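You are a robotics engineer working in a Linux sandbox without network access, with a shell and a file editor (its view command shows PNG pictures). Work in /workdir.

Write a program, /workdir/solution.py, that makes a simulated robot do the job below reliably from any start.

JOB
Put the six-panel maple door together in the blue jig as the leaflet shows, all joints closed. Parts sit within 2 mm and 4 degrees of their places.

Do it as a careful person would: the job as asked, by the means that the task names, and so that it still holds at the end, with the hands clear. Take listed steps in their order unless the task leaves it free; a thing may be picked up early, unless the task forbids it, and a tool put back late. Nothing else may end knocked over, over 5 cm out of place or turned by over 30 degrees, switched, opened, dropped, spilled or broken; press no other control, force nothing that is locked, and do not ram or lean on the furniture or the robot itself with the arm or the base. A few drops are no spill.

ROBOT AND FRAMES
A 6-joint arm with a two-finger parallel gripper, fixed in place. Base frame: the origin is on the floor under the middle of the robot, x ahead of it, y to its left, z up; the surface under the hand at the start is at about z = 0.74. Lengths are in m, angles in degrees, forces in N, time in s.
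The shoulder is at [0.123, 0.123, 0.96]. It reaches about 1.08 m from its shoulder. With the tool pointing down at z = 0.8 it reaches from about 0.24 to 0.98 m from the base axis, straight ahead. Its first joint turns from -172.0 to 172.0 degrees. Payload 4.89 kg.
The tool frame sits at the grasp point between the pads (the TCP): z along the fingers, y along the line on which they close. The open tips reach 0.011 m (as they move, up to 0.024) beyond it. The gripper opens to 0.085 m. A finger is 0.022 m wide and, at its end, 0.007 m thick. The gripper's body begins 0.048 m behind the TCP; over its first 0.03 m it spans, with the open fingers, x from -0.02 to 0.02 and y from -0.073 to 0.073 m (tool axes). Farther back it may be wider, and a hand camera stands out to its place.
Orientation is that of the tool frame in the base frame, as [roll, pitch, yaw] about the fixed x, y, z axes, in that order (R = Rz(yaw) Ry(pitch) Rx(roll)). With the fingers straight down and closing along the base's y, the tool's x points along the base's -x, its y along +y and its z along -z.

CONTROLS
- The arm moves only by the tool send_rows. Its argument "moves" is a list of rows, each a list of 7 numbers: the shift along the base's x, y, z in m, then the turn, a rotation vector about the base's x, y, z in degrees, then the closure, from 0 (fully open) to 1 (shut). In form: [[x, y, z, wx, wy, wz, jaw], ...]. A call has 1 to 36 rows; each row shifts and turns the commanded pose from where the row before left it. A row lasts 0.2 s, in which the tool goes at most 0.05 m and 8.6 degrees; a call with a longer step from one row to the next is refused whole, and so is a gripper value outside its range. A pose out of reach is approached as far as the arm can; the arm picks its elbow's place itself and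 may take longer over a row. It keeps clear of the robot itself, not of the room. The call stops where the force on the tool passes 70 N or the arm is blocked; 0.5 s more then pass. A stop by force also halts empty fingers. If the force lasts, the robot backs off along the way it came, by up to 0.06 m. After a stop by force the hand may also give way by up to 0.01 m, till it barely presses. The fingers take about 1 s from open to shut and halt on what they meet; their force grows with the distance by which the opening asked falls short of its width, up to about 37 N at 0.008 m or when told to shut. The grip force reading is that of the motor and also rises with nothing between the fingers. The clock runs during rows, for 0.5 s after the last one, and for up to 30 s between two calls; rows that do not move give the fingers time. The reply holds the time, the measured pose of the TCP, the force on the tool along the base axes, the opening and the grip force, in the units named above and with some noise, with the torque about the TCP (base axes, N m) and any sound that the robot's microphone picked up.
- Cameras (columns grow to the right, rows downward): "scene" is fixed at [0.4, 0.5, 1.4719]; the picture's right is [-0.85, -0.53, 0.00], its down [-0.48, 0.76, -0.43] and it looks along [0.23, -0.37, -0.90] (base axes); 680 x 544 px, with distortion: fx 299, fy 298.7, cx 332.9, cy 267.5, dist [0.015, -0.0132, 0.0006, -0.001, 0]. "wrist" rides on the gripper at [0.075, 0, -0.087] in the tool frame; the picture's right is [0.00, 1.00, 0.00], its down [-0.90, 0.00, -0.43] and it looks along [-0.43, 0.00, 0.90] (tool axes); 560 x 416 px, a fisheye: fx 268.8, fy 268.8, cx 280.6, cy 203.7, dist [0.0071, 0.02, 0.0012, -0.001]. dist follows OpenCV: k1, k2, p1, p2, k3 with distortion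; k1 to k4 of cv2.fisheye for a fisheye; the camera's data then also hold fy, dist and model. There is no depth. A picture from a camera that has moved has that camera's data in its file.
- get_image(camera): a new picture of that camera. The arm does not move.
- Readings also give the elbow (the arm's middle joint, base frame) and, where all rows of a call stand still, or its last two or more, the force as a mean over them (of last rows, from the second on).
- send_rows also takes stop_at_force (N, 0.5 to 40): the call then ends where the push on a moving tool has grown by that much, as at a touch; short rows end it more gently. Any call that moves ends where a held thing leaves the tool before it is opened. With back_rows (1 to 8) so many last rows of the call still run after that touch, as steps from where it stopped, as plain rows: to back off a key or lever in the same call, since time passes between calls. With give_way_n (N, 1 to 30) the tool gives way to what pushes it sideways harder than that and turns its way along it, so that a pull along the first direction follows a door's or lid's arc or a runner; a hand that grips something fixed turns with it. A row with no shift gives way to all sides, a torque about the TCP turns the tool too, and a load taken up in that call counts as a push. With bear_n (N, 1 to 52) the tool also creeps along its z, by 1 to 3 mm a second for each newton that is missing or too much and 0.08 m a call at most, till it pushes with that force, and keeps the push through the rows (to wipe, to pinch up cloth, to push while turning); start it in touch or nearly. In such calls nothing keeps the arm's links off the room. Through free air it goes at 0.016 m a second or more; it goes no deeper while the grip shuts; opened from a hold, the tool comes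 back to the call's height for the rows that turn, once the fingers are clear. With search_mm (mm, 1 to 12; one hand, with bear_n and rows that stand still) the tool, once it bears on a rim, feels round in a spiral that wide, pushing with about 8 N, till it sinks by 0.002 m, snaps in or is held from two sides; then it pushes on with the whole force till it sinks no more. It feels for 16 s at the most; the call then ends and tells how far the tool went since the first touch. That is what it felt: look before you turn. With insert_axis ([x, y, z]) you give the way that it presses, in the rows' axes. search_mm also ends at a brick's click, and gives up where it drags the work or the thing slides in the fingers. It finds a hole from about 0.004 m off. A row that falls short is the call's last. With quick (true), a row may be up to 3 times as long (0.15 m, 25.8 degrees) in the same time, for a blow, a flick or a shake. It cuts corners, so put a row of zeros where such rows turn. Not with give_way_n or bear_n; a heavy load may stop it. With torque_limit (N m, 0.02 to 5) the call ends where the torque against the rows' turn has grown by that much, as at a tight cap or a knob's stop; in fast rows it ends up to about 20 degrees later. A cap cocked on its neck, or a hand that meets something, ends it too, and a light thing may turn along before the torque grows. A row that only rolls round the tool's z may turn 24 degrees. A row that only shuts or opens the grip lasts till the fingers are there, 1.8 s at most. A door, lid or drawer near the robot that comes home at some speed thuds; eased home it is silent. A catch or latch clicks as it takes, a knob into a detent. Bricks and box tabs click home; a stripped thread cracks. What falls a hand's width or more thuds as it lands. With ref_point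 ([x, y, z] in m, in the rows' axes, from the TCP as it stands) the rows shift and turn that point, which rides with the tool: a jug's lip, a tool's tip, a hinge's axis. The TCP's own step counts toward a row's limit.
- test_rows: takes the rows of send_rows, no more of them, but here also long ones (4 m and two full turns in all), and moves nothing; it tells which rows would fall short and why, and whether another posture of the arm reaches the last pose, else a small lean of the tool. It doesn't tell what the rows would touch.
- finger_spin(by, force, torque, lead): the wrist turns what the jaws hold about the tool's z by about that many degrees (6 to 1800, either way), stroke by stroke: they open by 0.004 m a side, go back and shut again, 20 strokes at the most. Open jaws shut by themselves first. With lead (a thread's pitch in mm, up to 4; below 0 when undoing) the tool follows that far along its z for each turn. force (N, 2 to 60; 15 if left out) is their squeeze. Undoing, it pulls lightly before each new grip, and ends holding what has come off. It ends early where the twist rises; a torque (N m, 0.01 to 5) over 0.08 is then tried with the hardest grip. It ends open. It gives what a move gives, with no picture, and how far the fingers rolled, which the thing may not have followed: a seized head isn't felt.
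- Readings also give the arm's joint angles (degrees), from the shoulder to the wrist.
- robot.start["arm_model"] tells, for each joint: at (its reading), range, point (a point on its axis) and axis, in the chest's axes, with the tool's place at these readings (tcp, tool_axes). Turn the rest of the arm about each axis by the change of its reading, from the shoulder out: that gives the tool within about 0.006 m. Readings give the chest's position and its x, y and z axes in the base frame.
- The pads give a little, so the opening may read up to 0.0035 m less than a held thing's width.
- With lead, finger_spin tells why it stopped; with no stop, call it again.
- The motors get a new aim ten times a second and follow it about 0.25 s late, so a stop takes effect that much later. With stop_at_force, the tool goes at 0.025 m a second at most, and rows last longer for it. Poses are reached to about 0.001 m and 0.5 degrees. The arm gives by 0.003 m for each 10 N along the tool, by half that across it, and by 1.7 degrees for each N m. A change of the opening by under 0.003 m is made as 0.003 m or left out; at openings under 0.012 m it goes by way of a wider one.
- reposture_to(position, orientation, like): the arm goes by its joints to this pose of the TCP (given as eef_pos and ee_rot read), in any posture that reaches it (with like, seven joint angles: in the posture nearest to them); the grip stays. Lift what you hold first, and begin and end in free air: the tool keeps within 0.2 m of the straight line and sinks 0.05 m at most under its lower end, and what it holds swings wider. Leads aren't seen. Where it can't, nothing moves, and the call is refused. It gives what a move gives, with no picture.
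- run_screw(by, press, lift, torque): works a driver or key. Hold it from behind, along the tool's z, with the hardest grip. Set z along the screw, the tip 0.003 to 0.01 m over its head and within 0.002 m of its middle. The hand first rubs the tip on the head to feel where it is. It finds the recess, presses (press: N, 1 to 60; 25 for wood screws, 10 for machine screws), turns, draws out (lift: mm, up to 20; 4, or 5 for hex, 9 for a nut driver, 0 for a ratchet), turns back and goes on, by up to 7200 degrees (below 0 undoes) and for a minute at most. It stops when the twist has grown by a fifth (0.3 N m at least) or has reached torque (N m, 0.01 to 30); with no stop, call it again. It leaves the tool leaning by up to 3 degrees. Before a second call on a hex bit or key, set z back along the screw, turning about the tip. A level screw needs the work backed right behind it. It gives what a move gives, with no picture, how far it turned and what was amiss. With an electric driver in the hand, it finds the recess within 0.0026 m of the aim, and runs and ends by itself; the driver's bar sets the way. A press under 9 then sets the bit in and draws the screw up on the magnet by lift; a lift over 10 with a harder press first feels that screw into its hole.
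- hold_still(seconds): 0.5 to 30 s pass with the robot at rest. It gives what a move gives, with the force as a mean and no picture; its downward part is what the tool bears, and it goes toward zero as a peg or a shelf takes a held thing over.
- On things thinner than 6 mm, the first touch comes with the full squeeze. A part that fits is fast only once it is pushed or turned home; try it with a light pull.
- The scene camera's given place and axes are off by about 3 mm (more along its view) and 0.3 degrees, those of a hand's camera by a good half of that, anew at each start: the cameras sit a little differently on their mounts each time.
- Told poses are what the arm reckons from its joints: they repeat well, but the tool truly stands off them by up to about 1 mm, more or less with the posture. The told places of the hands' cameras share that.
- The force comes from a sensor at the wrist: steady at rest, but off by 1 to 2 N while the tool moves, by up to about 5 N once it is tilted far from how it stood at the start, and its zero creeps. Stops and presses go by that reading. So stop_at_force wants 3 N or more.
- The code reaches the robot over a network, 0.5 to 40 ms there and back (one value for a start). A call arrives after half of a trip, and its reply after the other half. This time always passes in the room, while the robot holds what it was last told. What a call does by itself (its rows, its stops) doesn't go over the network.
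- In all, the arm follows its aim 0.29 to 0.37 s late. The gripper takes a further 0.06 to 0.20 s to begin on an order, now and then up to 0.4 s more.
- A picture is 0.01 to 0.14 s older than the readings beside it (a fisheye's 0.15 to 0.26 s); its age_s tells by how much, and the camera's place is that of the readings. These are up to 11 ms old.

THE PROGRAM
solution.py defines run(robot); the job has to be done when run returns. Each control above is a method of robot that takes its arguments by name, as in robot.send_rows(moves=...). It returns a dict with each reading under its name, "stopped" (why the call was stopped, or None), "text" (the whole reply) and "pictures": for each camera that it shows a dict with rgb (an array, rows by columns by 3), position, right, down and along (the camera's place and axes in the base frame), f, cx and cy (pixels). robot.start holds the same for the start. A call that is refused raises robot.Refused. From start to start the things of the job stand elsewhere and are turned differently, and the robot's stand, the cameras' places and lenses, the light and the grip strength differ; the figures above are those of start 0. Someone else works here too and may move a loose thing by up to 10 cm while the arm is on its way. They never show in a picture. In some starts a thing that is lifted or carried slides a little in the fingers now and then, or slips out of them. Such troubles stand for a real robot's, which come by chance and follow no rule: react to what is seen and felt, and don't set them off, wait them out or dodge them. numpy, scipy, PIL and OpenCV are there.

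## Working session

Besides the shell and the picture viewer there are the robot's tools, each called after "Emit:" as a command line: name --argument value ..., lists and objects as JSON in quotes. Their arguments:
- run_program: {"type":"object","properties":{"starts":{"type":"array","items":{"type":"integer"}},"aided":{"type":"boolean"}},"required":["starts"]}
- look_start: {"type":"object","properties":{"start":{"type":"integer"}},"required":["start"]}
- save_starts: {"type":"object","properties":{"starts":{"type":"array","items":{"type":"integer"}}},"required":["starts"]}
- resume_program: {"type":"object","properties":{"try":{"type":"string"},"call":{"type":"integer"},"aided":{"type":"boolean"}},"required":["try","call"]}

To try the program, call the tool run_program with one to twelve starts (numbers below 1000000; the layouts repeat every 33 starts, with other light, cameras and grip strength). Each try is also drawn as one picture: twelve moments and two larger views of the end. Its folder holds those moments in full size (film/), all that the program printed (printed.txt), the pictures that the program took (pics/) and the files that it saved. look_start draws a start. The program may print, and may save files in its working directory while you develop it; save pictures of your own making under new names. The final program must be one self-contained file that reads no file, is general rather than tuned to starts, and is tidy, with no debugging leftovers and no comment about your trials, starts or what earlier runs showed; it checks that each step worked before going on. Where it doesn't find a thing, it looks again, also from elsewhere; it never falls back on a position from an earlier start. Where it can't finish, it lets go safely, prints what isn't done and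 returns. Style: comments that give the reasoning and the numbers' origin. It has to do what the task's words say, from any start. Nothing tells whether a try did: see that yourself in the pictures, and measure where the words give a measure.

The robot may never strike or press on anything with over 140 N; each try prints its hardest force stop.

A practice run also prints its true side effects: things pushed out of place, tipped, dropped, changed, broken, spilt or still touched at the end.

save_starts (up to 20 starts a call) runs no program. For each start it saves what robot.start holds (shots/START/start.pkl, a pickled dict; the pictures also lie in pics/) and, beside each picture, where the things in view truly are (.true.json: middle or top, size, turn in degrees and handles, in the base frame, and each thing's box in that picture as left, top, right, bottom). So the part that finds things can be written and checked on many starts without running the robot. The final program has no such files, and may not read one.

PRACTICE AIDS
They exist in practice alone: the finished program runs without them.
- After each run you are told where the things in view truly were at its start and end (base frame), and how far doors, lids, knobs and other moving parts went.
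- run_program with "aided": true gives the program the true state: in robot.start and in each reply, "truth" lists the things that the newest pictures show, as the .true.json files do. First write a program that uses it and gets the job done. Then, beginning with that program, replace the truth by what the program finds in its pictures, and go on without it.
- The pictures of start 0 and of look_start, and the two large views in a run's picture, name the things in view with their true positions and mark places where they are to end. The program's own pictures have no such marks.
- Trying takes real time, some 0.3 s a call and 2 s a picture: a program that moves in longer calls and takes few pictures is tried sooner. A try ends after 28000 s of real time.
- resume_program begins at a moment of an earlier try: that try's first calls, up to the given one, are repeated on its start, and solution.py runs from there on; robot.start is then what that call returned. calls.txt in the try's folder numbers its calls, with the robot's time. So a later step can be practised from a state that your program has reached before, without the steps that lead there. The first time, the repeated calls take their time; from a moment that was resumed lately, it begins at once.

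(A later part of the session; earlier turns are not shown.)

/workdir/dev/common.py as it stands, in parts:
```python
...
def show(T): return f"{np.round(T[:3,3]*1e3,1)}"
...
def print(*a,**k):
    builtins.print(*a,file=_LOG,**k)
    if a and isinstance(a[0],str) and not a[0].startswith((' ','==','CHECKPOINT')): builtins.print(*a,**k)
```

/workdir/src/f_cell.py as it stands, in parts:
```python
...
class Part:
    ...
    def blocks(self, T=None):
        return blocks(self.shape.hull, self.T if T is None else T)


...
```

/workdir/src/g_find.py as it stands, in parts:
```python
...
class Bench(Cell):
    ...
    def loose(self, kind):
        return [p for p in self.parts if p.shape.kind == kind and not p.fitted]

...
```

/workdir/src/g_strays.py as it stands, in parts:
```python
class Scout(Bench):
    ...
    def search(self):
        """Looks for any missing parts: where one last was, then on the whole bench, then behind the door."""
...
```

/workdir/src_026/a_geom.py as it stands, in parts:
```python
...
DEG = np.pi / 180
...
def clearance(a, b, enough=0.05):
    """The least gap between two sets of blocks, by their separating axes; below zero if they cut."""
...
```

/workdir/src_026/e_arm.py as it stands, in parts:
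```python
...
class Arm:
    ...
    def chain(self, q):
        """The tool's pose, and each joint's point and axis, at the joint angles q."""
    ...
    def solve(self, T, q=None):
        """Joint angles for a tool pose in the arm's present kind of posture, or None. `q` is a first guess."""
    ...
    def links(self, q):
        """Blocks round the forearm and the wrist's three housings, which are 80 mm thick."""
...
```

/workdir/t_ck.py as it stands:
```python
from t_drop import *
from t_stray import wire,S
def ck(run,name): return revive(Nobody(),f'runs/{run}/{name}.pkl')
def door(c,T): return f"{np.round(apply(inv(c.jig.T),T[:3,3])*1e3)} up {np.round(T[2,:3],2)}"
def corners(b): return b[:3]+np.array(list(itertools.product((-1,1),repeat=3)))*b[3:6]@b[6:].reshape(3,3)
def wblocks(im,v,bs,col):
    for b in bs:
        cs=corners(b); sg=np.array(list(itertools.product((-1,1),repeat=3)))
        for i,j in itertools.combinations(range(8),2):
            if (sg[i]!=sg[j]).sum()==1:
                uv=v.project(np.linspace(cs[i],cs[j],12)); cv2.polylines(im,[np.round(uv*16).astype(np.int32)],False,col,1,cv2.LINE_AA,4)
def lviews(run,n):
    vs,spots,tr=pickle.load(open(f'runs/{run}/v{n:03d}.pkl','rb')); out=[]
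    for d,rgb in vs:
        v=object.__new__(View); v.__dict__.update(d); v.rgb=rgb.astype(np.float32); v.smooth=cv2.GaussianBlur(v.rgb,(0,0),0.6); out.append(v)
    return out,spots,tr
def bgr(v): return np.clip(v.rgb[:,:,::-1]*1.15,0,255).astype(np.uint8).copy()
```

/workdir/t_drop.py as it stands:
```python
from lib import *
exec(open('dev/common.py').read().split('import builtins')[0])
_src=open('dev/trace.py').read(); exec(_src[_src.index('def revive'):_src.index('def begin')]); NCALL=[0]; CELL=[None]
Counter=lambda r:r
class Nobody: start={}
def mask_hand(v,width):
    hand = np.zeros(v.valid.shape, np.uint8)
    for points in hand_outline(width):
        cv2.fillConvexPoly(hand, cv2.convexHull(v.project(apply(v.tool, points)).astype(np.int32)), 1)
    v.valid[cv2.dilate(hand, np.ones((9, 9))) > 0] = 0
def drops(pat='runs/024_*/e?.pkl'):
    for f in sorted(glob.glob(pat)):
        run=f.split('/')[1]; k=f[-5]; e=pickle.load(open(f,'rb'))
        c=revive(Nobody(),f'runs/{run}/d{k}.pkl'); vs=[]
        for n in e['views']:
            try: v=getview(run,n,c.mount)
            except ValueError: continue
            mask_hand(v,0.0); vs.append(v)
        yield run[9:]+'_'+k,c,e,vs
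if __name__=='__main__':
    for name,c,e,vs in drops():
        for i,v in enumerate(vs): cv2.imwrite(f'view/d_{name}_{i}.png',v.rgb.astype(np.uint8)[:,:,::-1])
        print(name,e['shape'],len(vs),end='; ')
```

```bash
cd /workdir && grep "\[448\] TEXT" runs/025_start77/trace.txt; python3 - <<'EOF'
from t_ck import *
import re
c=ck('025_start77','l407'); a=c.arm
l=[l for l in open('runs/025_start77/trace.txt') if '[448] TEXT' in l][0]
q=np.array(eval(re.search(r'joint angles: (\[.*?\])',l)[1]))[a.joints]*DEG
T,pts,ax=a.chain(q); print(np.round(q/DEG,1),np.round(a.solve(T)/DEG,1)); print(np.round(pts*1e3)); print(np.round(ax,2))
for b in a.links(q): print(np.round(b[:6]*1e3),np.round(corners(b)[:,2].min()*1e3), round(1e3*clearance(b[None],np.vstack([p.blocks() for p in c.loose('stile')]),0.2)))
print([show(p.T) for p in c.loose('stile')])
EOF
ls runs/025_start77/film
```

```text
   [448] TEXT clock: 975.4 | eef_pos: [0.7699, 0.2162, 0.9657] | ee_rot: [89.1, -0.4, 90.4] | ft_force: [2.8, 3.5, -2.7] | torque: [0.06, -0.45, -0.67] | gripper_width: 0.0295 | finger_force: 29.7 | joint angles: [9.5, 52.4, 0.0, 103.2, 246.6, 99.1, 90.3] | elbow: [0.391, 0.0632, 1.219] | joints allow a turn about the tool's z of: [80.0, -260.0] | the forearm leant on something, up to 78 N | chest position: [-0.0001, -0.0001, 0.96] | chest axes: [[1.0, 0.0, 0.0], [0.0, 1.0, 0.0], [0.0, 0.0, 1.0]] | hardest press of base, trunk or arm so far: 77 N | stops so far: 2, the hardest at 70 N | stopped in row 4: the arm was blocked (forearm on something outside); the commanded pose is now the measured one
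[  9.5  52.4 103.2 246.6  99.1  90.3] [  9.5  52.4 103.2 246.6  99.1  90.3]
[[  60.    0.  960.]
 [  37.  136.  960.]
 [ 391.   63. 1219.]
 [ 551.   89.  862.]
 [ 530.  215.  862.]
 [ 628.  215.  964.]]
[[ 0.    0.    1.  ]
 [-0.17  0.99  0.  ]
 [-0.17  0.99  0.  ]
 [ 0.17 -0.99 -0.  ]
 [ 0.02  0.   -1.  ]
 [ 1.    0.01  0.02]]
[ 471.   76. 1041.  241.   44.   44.] 803.0 25
[540. 152. 862. 114.  44.  44.] 817.0 33
[529. 214. 912. 105.  44.  44.] 806.0 23
[543. 214. 962.  65.  44.  44.] 917.0 134
['[584.9 184.8 762.2]']
00_0s.png
01_68s.png
02_136s.png
03_191s.png
04_400s.png
05_622s.png
06_966s.png
07_1255s.png
08_1542s.png
09_1801s.png
10_2216s.png
11_2603s.png
```

View /workdir/runs/025_start77/film.png

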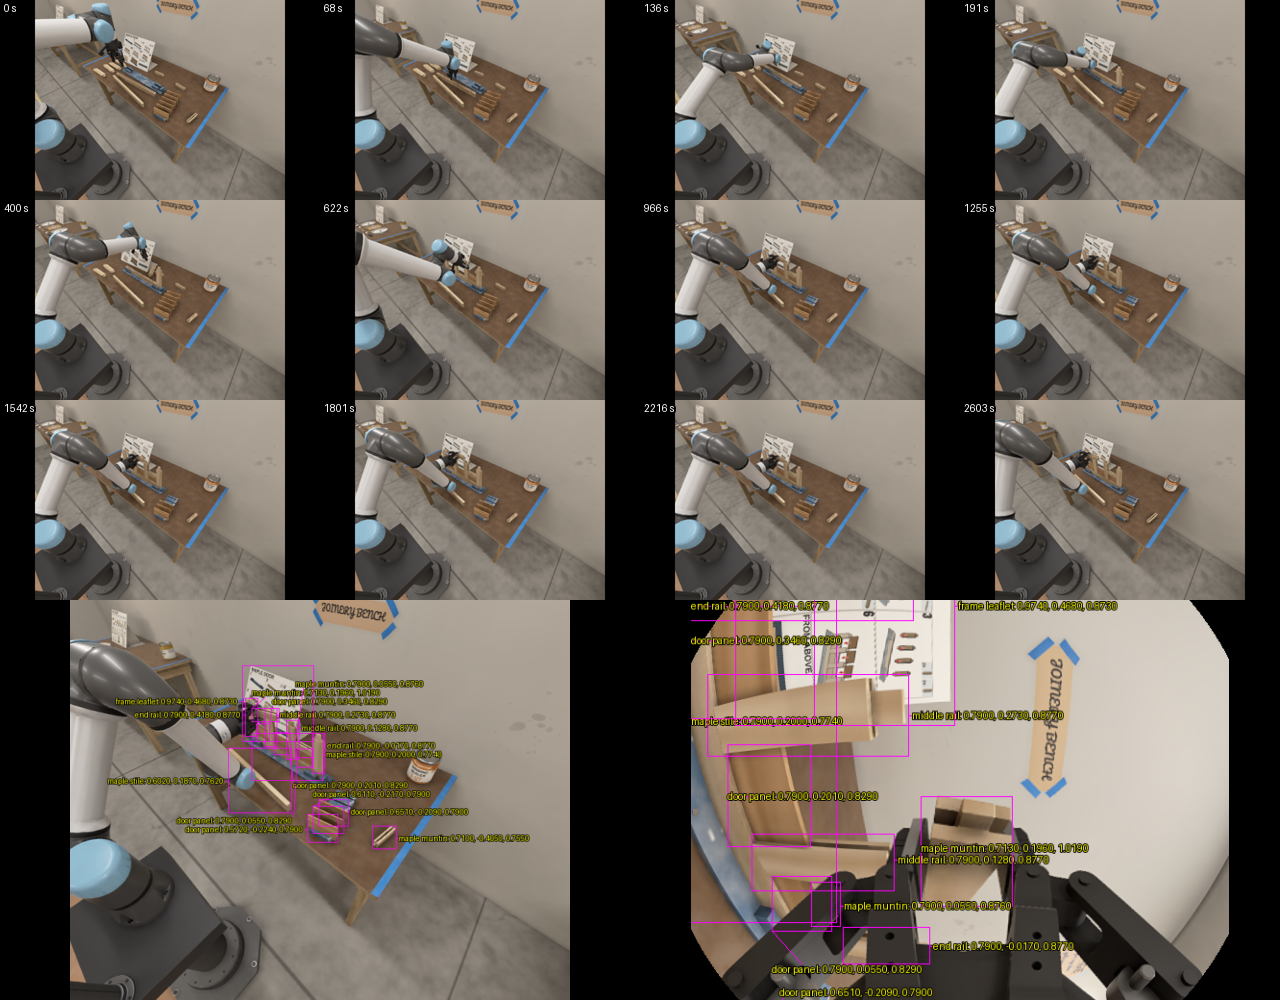

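```bash
cd /workdir && wc -l src/*.py && cat src/a_geom.py src/b_shape.py src/c_view.py
```

```text
   109 src/a_geom.py
   141 src/b_shape.py
    66 src/c_view.py
   174 src/d_fit.py
    94 src/d_silhouette.py
   146 src/e_arm.py
   164 src/f_cell.py
   234 src/g_find.py
   119 src/g_strays.py
   297 src/h_plan.py
   416 src/i_job.py
  1960 total
import functools
import itertools

import cv2
import numpy as np
from scipy.ndimage import maximum_filter
from scipy.spatial.transform import Rotation

MM = 0.001
DEG = np.pi / 180
X, Y, Z = np.eye(3)


# ---------------------------------------------------------------- poses (4 x 4 matrices)

def pose(rot=None, at=(0, 0, 0)):
    T = np.eye(4)
    if rot is not None:
        T[:3, :3] = rot
    T[:3, 3] = at
    return T


def shift(x=0.0, y=0.0, z=0.0):
    return pose(None, (x, y, z))


def lifted(T, height):
    return shift(0, 0, height) @ T


def turn(axis, degrees):
    return pose(Rotation.from_rotvec(np.asarray(axis) * degrees * DEG).as_matrix())


def motion(v):
    """The pose for six numbers: a shift (m) and a rotation vector (rad)."""
    return pose(Rotation.from_rotvec(v[3:]).as_matrix(), v[:3])


def numbers(T):
    """The inverse of motion()."""
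    return np.r_[T[:3, 3], Rotation.from_matrix(T[:3, :3]).as_rotvec()]


def inv(T):
    return pose(T[:3, :3].T, -T[:3, :3].T @ T[:3, 3])


def apply(T, points):
    return np.asarray(points) @ T[:3, :3].T + T[:3, 3]


def unit(v):
    return v / np.maximum(np.linalg.norm(v, axis=-1, keepdims=True), 1e-12)


def heading(v):
    return np.arctan2(v[1], v[0]) / DEG


def spread(x, y, z, rx, ry, rz):
    """Six standard deviations, given in mm and degrees."""
    return np.array([x * MM, y * MM, z * MM, rx * DEG, ry * DEG, rz * DEG])


def span(half, step):
    n = int(round(half / step))
    return np.arange(-n, n + 1) * step


def between(A, B, share):
    """The pose a share of the way from A to B: a straight shift and an even turn."""
    step = Rotation.from_matrix(B[:3, :3] @ A[:3, :3].T).as_rotvec()
    return pose(Rotation.from_rotvec(step * share).as_matrix() @ A[:3, :3],
                A[:3, 3] + share * (B[:3, 3] - A[:3, 3]))


def apart(A, B):
    """The distance (m) and the angle (degrees) between two poses."""
    v = numbers(inv(A) @ B)
    return np.linalg.norm(v[:3]), np.linalg.norm(v[3:]) / DEG


def pointing_down(yaw, tilt=0.0):
    """The hand with its camera toward `yaw`; `tilt` swings the fingers toward the camera's side."""
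    return turn(Z, yaw) @ turn(Y, -tilt) @ turn(X, 180)


def blocks(boxes, T):
    """Boxes ((low, high) on each axis) standing at T, as rows of centre, half sizes and axes."""
    boxes = np.asarray(boxes, float).reshape(-1, 3, 2)
    return np.c_[apply(T, boxes.mean(2)), np.ptp(boxes, axis=2) / 2, np.tile(T[:3, :3].T.ravel(), (len(boxes), 1))]


def clearance(a, b, enough=0.05):
    """The least gap between two sets of blocks, by their separating axes; below zero if they cut."""
    reach = np.linalg.norm(a[:, 3:6], axis=1)[:, None] + enough
    local = np.einsum("bij,abj->abi", b[:, 6:].reshape(-1, 3, 3), a[:, None, :3] - b[:, :3])
    i, j = np.nonzero(np.linalg.norm(np.maximum(np.abs(local) - b[:, 3:6], 0), axis=2) < reach)
    if not len(i):
        return enough
    a, b = a[i], b[j]
    A, B = a[:, 6:].reshape(-1, 3, 3), b[:, 6:].reshape(-1, 3, 3)
    axes = np.concatenate([A, B, unit(np.cross(A[:, :, None], B[:, None]).reshape(-1, 9, 3) + 1e-9)], 1)
    gap = (np.abs(axes @ (a[:, :3] - b[:, :3])[..., None])
           - np.abs(axes @ A.transpose(0, 2, 1)) @ a[:, 3:6, None]
           - np.abs(axes @ B.transpose(0, 2, 1)) @ b[:, 3:6, None])
    return min(enough, gap.max(1).min())


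# ---------------------------------------------------------------- shapes

class Shape:
    """A solid made of boxes (x0, x1, y0, y1, z0, z1, in mm) with points along its outer edges.

    Each point has the direction of its edge and the normals of the two faces that meet there.
    """

    def __init__(self, name, boxes, colour, hull=None, step=4.0):
        self.name, self.kind, self.colour = name, name.split()[-1], colour
        boxes = np.sort(np.array(boxes, float).reshape(-1, 3, 2), axis=2)
        self.boxes = boxes * MM
        self.half = np.abs(self.boxes).max(axis=(0, 2))
        self.length = np.eye(3)[self.half.argmax()]
        # Fewer boxes round it, to keep clear of.
        self.hull = np.sort(np.reshape(hull, (-1, 3, 2)), axis=2) * MM if hull else np.c_[-self.half, self.half][None]
        cuts = [np.unique(boxes[:, a]) for a in range(3)]
        full = np.zeros([len(c) + 1 for c in cuts], bool)       # cells, with an empty border
        for box in boxes:
            full[tuple(slice(*(np.searchsorted(cuts[a], box[a]) + 1)) for a in range(3))] = True
        self.edges = []
        for a in range(3):
            b, c = (a + 1) % 3, (a + 2) % 3
            cells = full.transpose(a, b, c)
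            for j, k in itertools.product(range(len(cuts[b])), range(len(cuts[c]))):
                four = cells[:, j:j + 2, k:k + 2].reshape(-1, 4)
                corner = np.where(four.sum(1) == 1, four.argmax(1), -1)
                for which, run in itertools.groupby(range(len(corner)), corner.__getitem__):
                    if which >= 0:
                        run = list(run)
                        ends = np.zeros((2, 3))
                        ends[:, a] = cuts[a][run[0] - 1], cuts[a][run[-1]]
                        ends[:, b], ends[:, c] = cuts[b][j], cuts[c][k]
                        self.edges.append((ends, np.eye(3)[b] * (1 - 2 * (which // 2)),
                                           np.eye(3)[c] * (1 - 2 * (which % 2))))
        rows = []
        for index, (ends, n1, n2) in enumerate(self.edges):
            length = np.linalg.norm(ends[1] - ends[0])
            if length < 1:
                continue
            # Short edges get more than their share: they alone fix a long part lengthwise.
            count = int(max(2, min(length / 2.0, 6), length / step))
            margin = min(1.5, length / 3) / length
            for t in np.linspace(margin, 1 - margin, count):
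                rows.append(np.r_[(ends[0] + t * (ends[1] - ends[0])) * MM,
                                  (ends[1] - ends[0]) / length, n1, n2, index])
        rows = np.array(rows)
        self.points, self.along, self.n1, self.n2 = (rows[:, i:i + 3] for i in (0, 3, 6, 9))
        self.edge = rows[:, 12].astype(int)

    def skin(self):
        """Points spread over the hull, and for each its outward normal times its share of the area."""
        size = np.ptp(self.hull, axis=2)
        step, points, normals = np.sqrt(2 * (size * np.roll(size, 1, 1)).sum() / 160), [], []
        for box, axis, side in itertools.product(self.hull, range(3), (0, 1)):
            counts = np.where(np.arange(3) == axis, 1, np.ceil(np.ptp(box, axis=1) / step)).astype(int)
            face = np.array(list(itertools.product(*(np.linspace(*ends, 2 * n + 1)[1::2] for ends, n in zip(box, counts)))))
            face[:, axis] = box[axis, side]
            inside = ((face[:, None] > self.hull[..., 0] + 1e-6) & (face[:, None] < self.hull[..., 1] - 1e-6)).all(2).any(1)
            area = np.prod(np.delete(np.ptp(box, axis=1), axis)) / len(face)
            points += list(face[~inside])
            normals += [np.eye(3)[axis] * (2 * side - 1) * area] * (~inside).sum()
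        return np.array(points), np.array(normals)

    def hides(self, T, eye, points):
        """Which of the points (base frame) this solid, standing at T, hides from the eye."""
        back = inv(T)
        start = apply(back, eye)
        ray = apply(back, points) - start
        ray = np.where(np.abs(ray) < 1e-9, 1e-9, ray)
        t = (self.boxes[None] - start[None, None, :, None]) / ray[:, None, :, None]
        enter, leave = t.min(3).max(2), t.max(3).min(2)
        limit = 1 - 0.3 * MM / np.linalg.norm(ray, axis=1, keepdims=True)
        return ((enter < leave) & (enter < limit) & (leave > 0)).any(1)


def both(*boxes, axis):
    """The boxes and their mirror images along an axis."""
    sign = np.ones(6)
    sign[2 * axis:2 * axis + 2] = -1
    return [np.array(b) * s for b in boxes for s in (np.ones(6), sign)]


# Weights on red, green and blue that make a material stand out from the brown bench and its
# grey highlights.
WOOD = np.array([0.6, 0.7, -0.85], np.float32)
BLUE = np.array([-0.55, 0.25, 0.85], np.float32)

# The parts' sizes, fitted to close pictures from many sides. Every part has its thickness along y.
# Grooves are 6.4 wide and 10 deep, tenons and panels 5.8 thick, so a joint has 0.3 mm of play a side.
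STILE = Shape("stile", both((-240, 240, 3.2, 9.5, -22.5, 22.5), axis=1)
              + both((230.3, 240, -3.2, 3.2, -22.5, 22.5), (85.3, 204.7, -3.2, 3.2, -22.5, 12.5), axis=0)
              + [(-59.7, 59.7, -3.2, 3.2, -22.5, 12.5), (-240, 240, -3.2, 3.2, -22.5, -2.5)], WOOD)
RAIL_BOXES = (both((-22.5, 22.5, 3.2, 9.5, -80, 80), axis=1)
              + both((-12.4, 12.4, -2.9, 2.9, 80, 104), axis=2) + [(-12.5, 12.5, -3.2, 3.2, -80, 80)])
RAIL_HULL = [(-22.5, 22.5, -9.5, 9.5, -80, 80), (-12.4, 12.4, -2.9, 2.9, -104, 104)]
MIDDLE_RAIL = Shape("middle rail", RAIL_BOXES, WOOD, RAIL_HULL)
END_RAIL = Shape("end rail", RAIL_BOXES + [(-22.5, -12.5, -3.2, 3.2, -80, 80)], WOOD, RAIL_HULL)    # groove at +x
MUNTIN = Shape("muntin", both((-49.6, 49.6, 3.2, 9.5, -15, 15), axis=1)
               + [(-49.6, 49.6, -3.2, 3.2, -5.7, 5.7), (-59.3, 59.3, -2.9, 2.9, -5.7, 5.7)], WOOD,
               [(-49.6, 49.6, -9.5, 9.5, -15, 15), (-59.3, 59.3, -2.9, 2.9, -5.7, 5.7)])
PANEL = Shape("panel", [(-59.3, 59.3, -2.85, 2.85, -41.7, 41.7)], WOOD)
# The jig's origin is on the bench under its middle: a plate, two pairs of cheeks and two end stops.
# The figures are those of its bevelled edges as they show in pictures.
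JIG_BOXES = ([(-274.7, 274.7, -44.5, 44.5, 0, 11.1)]
             + both(*both((155.3, 224.8, 10.1, 28.7, 11.1, 37.4), axis=1), (240.9, 261.8, -19.7, 19.7, 11.1, 37.4), axis=0))
JIG = Shape("jig", JIG_BOXES, BLUE, JIG_BOXES)


def finger_tip(width):
    """How far the finger tips reach past the TCP: they swing on links 57 mm long."""
    return 0.024 - 0.057 * (1 - np.sqrt(1 - (max(width / 2 - 0.006, 0) / 0.057) ** 2))


def hand_boxes(width):
    """The gripper in the tool frame at an opening, measured in pictures of it."""
    w, tip = max(width, 0.0) / 2 / MM, finger_tip(width) / MM
    boxes = (both((-11, 11, w, w + 7.5, tip - 38, tip), (-8, 8, w, w + 14, tip - 45, tip - 7),
                 (-19.5, 19.5, min(w, 12), w + 30, tip - 60, tip - 38), axis=1)
            + [(-19.5, 19.5, -64 - w / 4, 64 + w / 4, -105, min(tip - 60, -48)),     # knuckles
               (-38, 38, -38, 38, -200, -105),                                        # body
               (-55, -35, -26, 26, -120, -81),                                        # box on its back
               (35, 70, -6, 6, -130, -98), (64, 99, -13, 13, -119, -86)])             # camera
    return np.reshape(boxes, (-1, 3, 2)) * MM


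def hand_outline(width):
    """Sets of points (tool frame) whose hulls cover the gripper in the wrist camera's picture."""
    w, tip = max(width, 0.0) / 2 / MM, finger_tip(width) / MM
    pad = [(11, w, tip), (11, w + 8, tip), (11, w, tip - 38), (8, w + 15, tip - 8), (8, w + 24, tip - 40)]
    inner = [(19.5, w + 2, tip - 43), (19.5, w + 10, tip - 35), (19.5, w + 20, tip - 40), (19.5, 6, -85), (19.5, 24, -85)]
    outer = [(10, w + 10, tip - 45), (10, w + 28, tip - 27), (10, w + 38, tip - 35), (10, 62 + w / 3, -78), (10, 30, -90)]
    palm = [(18, 0, -53), (18, 25, -53), (18, 45, -62), (30, 45, -90), (30, 0, -90)]
    sets = []
    for corners, side in itertools.product((pad, inner, outer, palm), (-1, 1)):
        points = np.vstack([np.array(corners) * [x, side, 1] for x in (-1, 1)]) * MM
        sets.append(np.vstack([(points[:, None] * t + points * (1 - t)).reshape(-1, 3) for t in (0.25, 0.5)]))
    return sets


# ---------------------------------------------------------------- pictures

class View:
    """One picture with its camera. `told` is the camera's pose as the robot gives it."""

    def __init__(self, picture):
        self.rgb = np.asarray(picture["rgb"], np.float32)
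        u, _, vt = np.linalg.svd(np.stack([picture[k] for k in ("right", "down", "along")], 1))
        self.told = pose(u @ vt, picture["position"])
        self.T = self.told
        self.f = np.array([picture["f"], picture.get("fy", picture["f"])])
        self.centre = np.array([picture["cx"], picture["cy"]])
        self.dist = np.asarray(picture["dist"], float)
        self.fisheye = picture["model"] == "fisheye"
        self.smooth = cv2.GaussianBlur(self.rgb, (0, 0), 0.6)
        self.valid = np.ones(self.rgb.shape[:2], np.uint8)
        self.valid[:3] = self.valid[-3:] = self.valid[:, :3] = self.valid[:, -3:] = 0
        if self.fisheye:
            v, u = np.indices(self.valid.shape)
            # The lens's image circle ends about 1.07 focal lengths from the centre.
            self.valid[np.hypot(u - self.centre[0], v - self.centre[1]) > 1.04 * self.f[0]] = 0

    @property
    def eye(self):
        return self.T[:3, 3]

    def middle(self, height):
        """Where the middle of the picture's unhidden part meets a height."""
        ray = (self.T @ turn(X, 12))[:3, 2]
        return (self.eye + ray * (height - self.eye[2]) / min(ray[2], -0.5))[:2]

    def project(self, points):
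        c = (points - self.eye) @ self.T[:3, :3]
        k = self.dist
        if self.fisheye:
            r = np.maximum(np.hypot(c[..., 0], c[..., 1]), 1e-9)
            t = np.minimum(np.arctan2(r, c[..., 2]), 1.5)
            t2 = t * t
            bent = t * (1 + t2 * (k[0] + t2 * (k[1] + t2 * (k[2] + t2 * k[3]))))
            return c[..., :2] * (bent / r)[..., None] * self.f + self.centre
        x, y = (np.clip(c[..., i] / np.maximum(c[..., 2], 1e-3), -1.7, 1.7) for i in (0, 1))
        r2 = x * x + y * y
        q = 1 + r2 * (k[0] + r2 * (k[1] + r2 * k[4]))
        return np.stack([x * q + 2 * k[2] * x * y + k[3] * (r2 + 2 * x * x),
                         y * q + 2 * k[3] * x * y + k[2] * (r2 + 2 * y * y)], -1) * self.f + self.centre

    def rays(self):
        """The direction of every second pixel."""
        v, u = np.indices(self.valid.shape)[:, ::2, ::2]
        flat, t = (np.dstack([u, v]) - self.centre) / self.f, np.linspace(0, 1.4, 200)
        angle = np.interp(np.linalg.norm(flat, axis=2), t * np.polyval(np.r_[self.dist[::-1], 1], t * t), t)
        return np.dstack([unit(flat) * np.sin(angle)[..., None], np.cos(angle)]) @ self.T[:3, :3].T

    def shows(self, uv):
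        return sample(self.valid, uv, cv2.INTER_NEAREST) > 0


def sample(image, uv, mode=cv2.INTER_LINEAR):
    """The image's values at pixel places of any array shape; zero outside."""
    flat = np.asarray(uv, np.float32).reshape(-1, 2)
    padded = np.zeros((len(flat) // 1000 * 1000 + 1000, 2), np.float32)   # remap limits a side's length
    padded[:len(flat)] = flat
    out = cv2.remap(image, padded.reshape(-1, 1000, 2), None, mode)
    return out.reshape((-1,) + image.shape[2:])[:len(flat)].reshape(uv.shape[:-1] + image.shape[2:])
```

```bash
cd /workdir && cat src/e_arm.py src/f_cell.py
```

```text
# ---------------------------------------------------------------- the arm

OPEN = 0.0853
# The wrist camera in the tool frame, as the robot's description gives it.
CAMERA = pose(np.array([[0, 1, 0], [-0.9028, 0, -0.43], [-0.43, 0, 0.9028]]).T, (0.075, 0, -0.087))


class Trouble(Exception):
    """A step did not work; the text says why."""


class Arm:
    """The robot's moves and readings, with a model of its joints to plan them."""

    def __init__(self, robot):
        self.robot = robot
        start, model = robot.start, robot.start["arm_model"]
        chest = shift(*start["chest position"])
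        self.joints = [i for i, axis in enumerate(model["axis"]) if any(axis)]
        self.axes = unit(np.array(model["axis"])[self.joints])
        self.points = apply(chest, np.array(model["point"])[self.joints])
        self.home = np.array(model["at"])[self.joints] * DEG
        self.limits = np.array(model["range"])[self.joints] * DEG
        self.home_tool = chest @ pose(Rotation.from_matrix(np.array(model["tool_axes"]).T).as_matrix(), model["tcp"])
        self.cross = np.cross(np.eye(3), self.axes[:, None])
        self.jaw = 0.0
        self.least_width = 0.0      # an opening under this means that the load is gone
        self.read(start)
        self.aim = self.T           # the pose that the rows so far add up to

    def read(self, reply):
        self.T = pose(Rotation.from_euler("xyz", reply["ee_rot"], degrees=True).as_matrix(), reply["eef_pos"])
        self.q = np.array(reply["joint angles"])[self.joints] * DEG
        self.force = np.array(reply.get("mean force") or reply["ft_force"])
        self.torque = np.array(reply["torque"])
        self.width, self.stopped, self.reply = reply["gripper_width"], reply["stopped"], reply

    def chain(self, q):
        """The tool's pose, and each joint's point and axis, at the joint angles q."""
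        angle = (q - self.home)[:, None, None]
        turns = np.eye(3) + np.sin(angle) * self.cross + (1 - np.cos(angle)) * self.cross @ self.cross
        R, t, points, axes = np.eye(3), np.zeros(3), [], []
        for step, point, axis in zip(turns, self.points, self.axes):
            points.append(R @ point + t)
            axes.append(R @ axis)
            R = R @ step
            t = points[-1] - R @ point
        return pose(R, t) @ self.home_tool, np.array(points), np.array(axes)

    def solve(self, T, q=None):
        """Joint angles for a tool pose in the arm's present kind of posture, or None. `q` is a first guess."""
        if q is None:
            q = self.home.copy()
            q[0] += (heading(T[:3, 3] - self.points[0]) - heading(self.home_tool[:3, 3] - self.points[0])) * DEG
            x = self.chain(q)[0][:3, :3].T @ T[:3, :3]
            q[5] += np.arctan2(x[1, 0] - x[0, 1], x[0, 0] + x[1, 1])
        for _ in range(25):
            tool, points, axes = self.chain(q)
            error = np.r_[T[:3, 3] - tool[:3, 3], Rotation.from_matrix(T[:3, :3] @ tool[:3, :3].T).as_rotvec()]
            if np.abs(error).max() < 2e-5:
                q[5] = (q[5] + np.pi) % (2 * np.pi) - np.pi
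                # Stay off the stops, off the straight elbow and off the wrist's dead point.
                return q if self.leeway(q) > 2 * DEG and q[2] > 14 * DEG and np.sin(q[4]) > 0.25 else None
            J = np.c_[np.cross(axes, tool[:3, 3] - points), axes].T
            step = np.linalg.solve(J.T @ J + 1e-5 * np.eye(6), J.T @ error)
            q = q + step * min(1, 0.4 / np.abs(step).max())
            q[2] = max(q[2], 5 * DEG)
        return None

    def leeway(self, q):
        """The least angle between a joint and its stops."""
        return min((q - self.limits[:, 0]).min(), (self.limits[:, 1] - q).min())

    def links(self, q):
        """Blocks round the forearm and the wrist's three housings, which are 80 mm thick."""
        tool, points, axes = self.chain(q)
        wrist = tool[:3, 3] - 0.242 * tool[:3, 2]       # where the last two axes meet
        rows = []
        for a, b, across, past in ((points[2], points[3], axes[3], 0.045), (points[3], points[4], axes[4], 0.05),
                                   (points[4], wrist, axes[3], 0.055), (wrist, wrist + 0.03 * tool[:3, 2], axes[4], 0.05)):
            along = unit(b - a)
            across = unit(np.cross(along, across))
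            rows.append(np.r_[(a + b) / 2, np.linalg.norm(b - a) / 2 + past, 0.044, 0.044,
                              along, across, np.cross(along, across)])
        return np.array(rows)

    def send(self, poses, still=0, **options):
        """One row to each pose, then rows at rest. False if the robot stopped the move."""
        rows = []
        for T in [*poses, *[poses[-1] if poses else self.aim] * still]:
            twist = Rotation.from_matrix(T[:3, :3] @ self.aim[:3, :3].T).as_rotvec(degrees=True)
            rows.append([float(v) for v in (*(T[:3, 3] - self.aim[:3, 3]), *twist, self.jaw)])
            self.aim = T
        for first in range(0, len(rows), 36):
            try:
                self.read(self.robot.send_rows(moves=rows[first:first + 36], **options))
            except self.robot.Refused as refusal:
                self.aim = self.T
                raise Trouble(f"a move was refused: {refusal}") from refusal
            if self.least_width and (self.width < self.least_width or "left the tool" in (self.stopped or "")):
                self.aim = self.T
                raise Trouble("the part has slipped out of the fingers")
            if self.stopped:
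                self.aim = self.T
                return False
        return True

    def steps(self, start, goal, step):
        """Poses along the straight way, at most `step` apart (turns: as if on a lever of 0.15 m)."""
        way, angle = apart(start, goal)
        count = int(max(way / step, angle / min(6.0, step * 400)) + 0.999) or 1
        return [between(start, goal, (i + 1) / count) for i in range(count)]

    def line(self, goal, step=0.03, **options):
        return self.send(self.steps(self.aim, goal, step), **options)

    def settle(self):
        """In free air, takes out what the robot's running sum of the rows has drifted from ours."""
        way, angle = apart(self.T, self.aim)
        # Poses are reached on a grid of about 1 mm and half a degree; less than that is no drift.
        if way > 0.95 * MM or angle > 0.5:
            goal, self.aim = self.aim, self.T
            self.line(goal, still=2)

    def swing(self, a, b, point=None):
        """Joint angles row by row from one posture to another, easing in and out.

        With a `point` in the tool frame, that point goes straight; rows that the arm can't take are None.
        """
        rough = [self.chain(a + (b - a) * s)[0] for s in np.linspace(0, 1, 5)]
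        way, angle = np.max([apart(A, B) for A, B in zip(rough, rough[1:])], 0) * 4
        # The easing's peak speed is 1.5 times the mean; a row may go 50 mm and 8.6 degrees.
        count = int(1.5 * max(way / 0.044, angle / 8.0)) + 1
        for s in np.arange(1, count + 1) / count:
            s = s * s * (3 - 2 * s)
            q = a + (b - a) * s
            if point is not None:
                T = self.chain(q)[0]
                q = self.solve(shift(*apply((1 - s) * rough[0] + s * rough[-1] - T, point)) @ T, q)
            yield q

    def grip(self, opening):
        self.jaw, self.least_width = float(np.clip(1 - opening / OPEN, 0, 1)), 0.0
        self.send([], still=1)


# ---------------------------------------------------------------- the arm among the things on the bench

class Part:
    def __init__(self, shape, T, level=True):
        self.shape, self.T = shape, T
        self.level = level                          # it rests squarely on the bench or in the holder
        self.strayed = False                        # it has been moved or has fallen
        self.fitted = False                         # it is in its place in the door
        self.known = shape.kind in ("muntin", "panel")      # it is clear which faces are grooved
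        self.grooved = [None, None]                 # what its two narrow faces have shown

    def blocks(self, T=None):
        return blocks(self.shape.hull, self.T if T is None else T)


class Cell:
    """What is known of the bench, and the looks and free moves that rest on it."""

    def __init__(self, robot):
        self.arm = Arm(robot)
        self.bench = 0.74           # the task's figure, refined on the jig
        self.mount = np.eye(4)      # the wrist camera's true pose in its told one
        self.jig = None
        self.parts = []
        self.white, self.holder = [], []        # blocks round the leaflet and the can, and round the panel holder
        self.ground = None                      # corners of a region that is sure to be bench
        self.last_seen = None                   # where a part that is missing last was
        self.held, self.hold = None, None       # the part in the fingers, and its pose in the tool frame
        self.rng = np.random.default_rng(0)

    def look(self):
        """A wrist picture with the gripper masked out. The arm must have come to rest."""
        view = View(self.arm.robot.get_image(camera="wrist")["pictures"]["wrist"])
        view.T, view.tool = view.told @ self.mount, view.told @ inv(CAMERA)
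        hand = np.zeros(view.valid.shape, np.uint8)
        for points in hand_outline(self.arm.width):
            cv2.fillConvexPoly(hand, cv2.convexHull(view.project(apply(view.tool, points)).astype(np.int32)), 1)
        view.valid[cv2.dilate(hand, np.ones((9, 9))) > 0] = 0
        if self.held:
            self.held.T = view.tool @ self.hold
        return view

    def others(self, part):
        """Shapes and poses of what may hide a part."""
        return [(p.shape, p.T) for p in [*self.parts, self.jig] if p and p is not part]

    def slab(self):
        """A block for the bench, larger than the arm's reach."""
        return blocks([(0.3, 1.5), (-1.0, 1.2), (0, self.bench)], np.eye(4))

    def obstacles(self, *without):
        """Blocks round everything but the load: first the bench, then what stands on it."""
        parts = [p.blocks() for p in [*self.parts, self.jig] if p and p is not self.held and p not in without]
        return np.vstack([self.slab(), *self.white, *self.holder, *parts])

    def outside(self, points):
        """How far points lie outside the region that is sure to be bench; below zero inside it."""
        outward = unit((np.roll(self.ground, -1, 0) - self.ground)[:, ::-1] * [1, -1])
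        return (points[..., :2] @ outward.T - (self.ground * outward).sum(1)).max(-1)

    def body(self, q, T=None, width=None, load=True):
        """Blocks of the arm and the hand, and of what it holds."""
        T = self.arm.chain(q)[0] if T is None else T
        rows = [self.arm.links(q), blocks(hand_boxes(self.arm.width if width is None else width), T)]
        return np.vstack(rows + [self.held.blocks(T @ self.hold)] if load and self.held else rows)

    def room(self, T, width=None, things=None, load=True):
        """The gap that arm, hand and load would have at a tool pose; far below zero if out of reach."""
        q = self.arm.solve(T)
        return -1.0 if q is None else clearance(self.body(q, T, width, load), self.obstacles() if things is None else things)

    def raised(self, T, up, back):
        """Joint angles for a pose moved up and toward the arm's foot, farther back if out of reach."""
        inward = unit((self.arm.points[0] - T[:3, 3]) * [1, 1, 0])
        for more in np.arange(0, 0.2, 0.02):
            q = self.arm.solve(shift(*(up * Z + (back + more) * inward)) @ T)
            if q is not None:
                return q
        return None

    def route(self, goal):
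        """Rows of joint angles to a pose that keep clear of everything, or None."""
        arm, things = self.arm, self.obstacles()
        first, last = self.raised(arm.T, 0, 0), arm.solve(goal)
        if first is None or last is None:
            return None
        ends = [(T, clearance(self.body(q), things) - 2 * MM) for T, q in ((arm.T, first), (goal, last))]

        # A load goes the straight way; an even turn of the joints would swing it out over the door.
        point = self.hold[:3, 3] if self.held else None

        def free(a, b):
            for q in arm.swing(a, b, point):
                if q is None:
                    return False
                T = arm.chain(q)[0]
                # 25 mm on the way covers the arm's lag; near the ends, what the ends themselves have.
                need = min(0.025, *(gap + 0.15 * apart(T, end)[0] for end, gap in ends))
                if clearance(self.body(q, T), things, 0.03) < need:
                    return False
            return True
        if free(first, last):
            return list(arm.swing(first, last, point))
        detours = [(0, 0), (0.05, 0), (0.1, 0), (0.05, 0.1), (0.17, 0), (0.12, 0.12), (0, 0.1), (0.25, 0.05), (0.2, 0.22)]
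        vias = [[q for q in (self.raised(T, *d) for d in detours) if q is not None and free(end, q)]
                for T, end in ((arm.T, first), (goal, last))]
        for i, j in sorted(itertools.product(*(range(len(v)) for v in vias)), key=sum):
            if free(vias[0][i], vias[1][j]):
                stations = first, vias[0][i], vias[1][j], last
                return [q for a, b in zip(stations, stations[1:]) for q in arm.swing(a, b, point)]
        return None

    def withdraw(self, *ways):
        """Backs the hand straight out of a tight spot, by the roomiest of some ways."""
        arm, things, options = self.arm, self.obstacles(), []
        for back in ways or (Z, -arm.T[:3, 2], unit(Z - arm.T[:3, 2])):
            poses, gaps = [], []
            for way in np.r_[0.005, 0.012, np.arange(0.022, 0.2, 0.014)]:
                T = shift(*back * way) @ arm.aim
                gap = self.room(T, things=things)
                if gap == -1 or (way > 0.05 and gaps[-1] > 0.022):
                    break
                poses.append(T)
                gaps.append(gap)
            if poses:
                options.append((min(*gaps, 3 * MM) + min(gaps[-1], 0.022) / 10, poses))
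        if options:
            arm.send(max(options, key=lambda option: option[0])[1], still=1)

    def travel(self, goal):
        """Takes the tool through free air to a pose and lets it come to rest."""
        rows = self.route(goal)
        if rows is None:
            self.withdraw()
            rows = self.route(goal)
        if rows is None:
            raise Trouble("no free way for the arm")
        if not self.arm.send([self.arm.chain(q)[0] for q in rows], still=2):
            raise Trouble(f"the arm was stopped: {self.arm.stopped}")
        self.arm.settle()

    def calibrate(self, views):
        """Fits the jig's pose and the camera's mount together: only the true mount suits all the views."""
        v, start = np.zeros(12), self.jig.T
        # The task gives the mount to about 2 mm and 0.2 degrees; the jig is flat on the bench.
        prior = np.r_[spread(2, 2, 2, 0.25, 0.25, 0.25), spread(5, 5, 1, 0.05, 0.05, 1)]

        def set_up(v):
            self.mount, self.jig.T = motion(v[:6]), start @ motion(v[6:])
            for view in views:
                view.T = view.told @ self.mount
        for reach in (6, 4, 2.5, 1.5, 1.25):
            lines = [Outline(view, JIG, self.jig.T, self.others(self.jig), within=0.33) for view in views]
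            for line in lines:
                line.measure(reach)

            def misfit(v):
                set_up(v)
                return np.concatenate([line.misfit(self.jig.T) for line in lines])
            v, _ = least_squares(misfit, np.concatenate([line.weight for line in lines]), v, prior, reach)
            set_up(v)
        self.bench = self.jig.T[2, 3]
```

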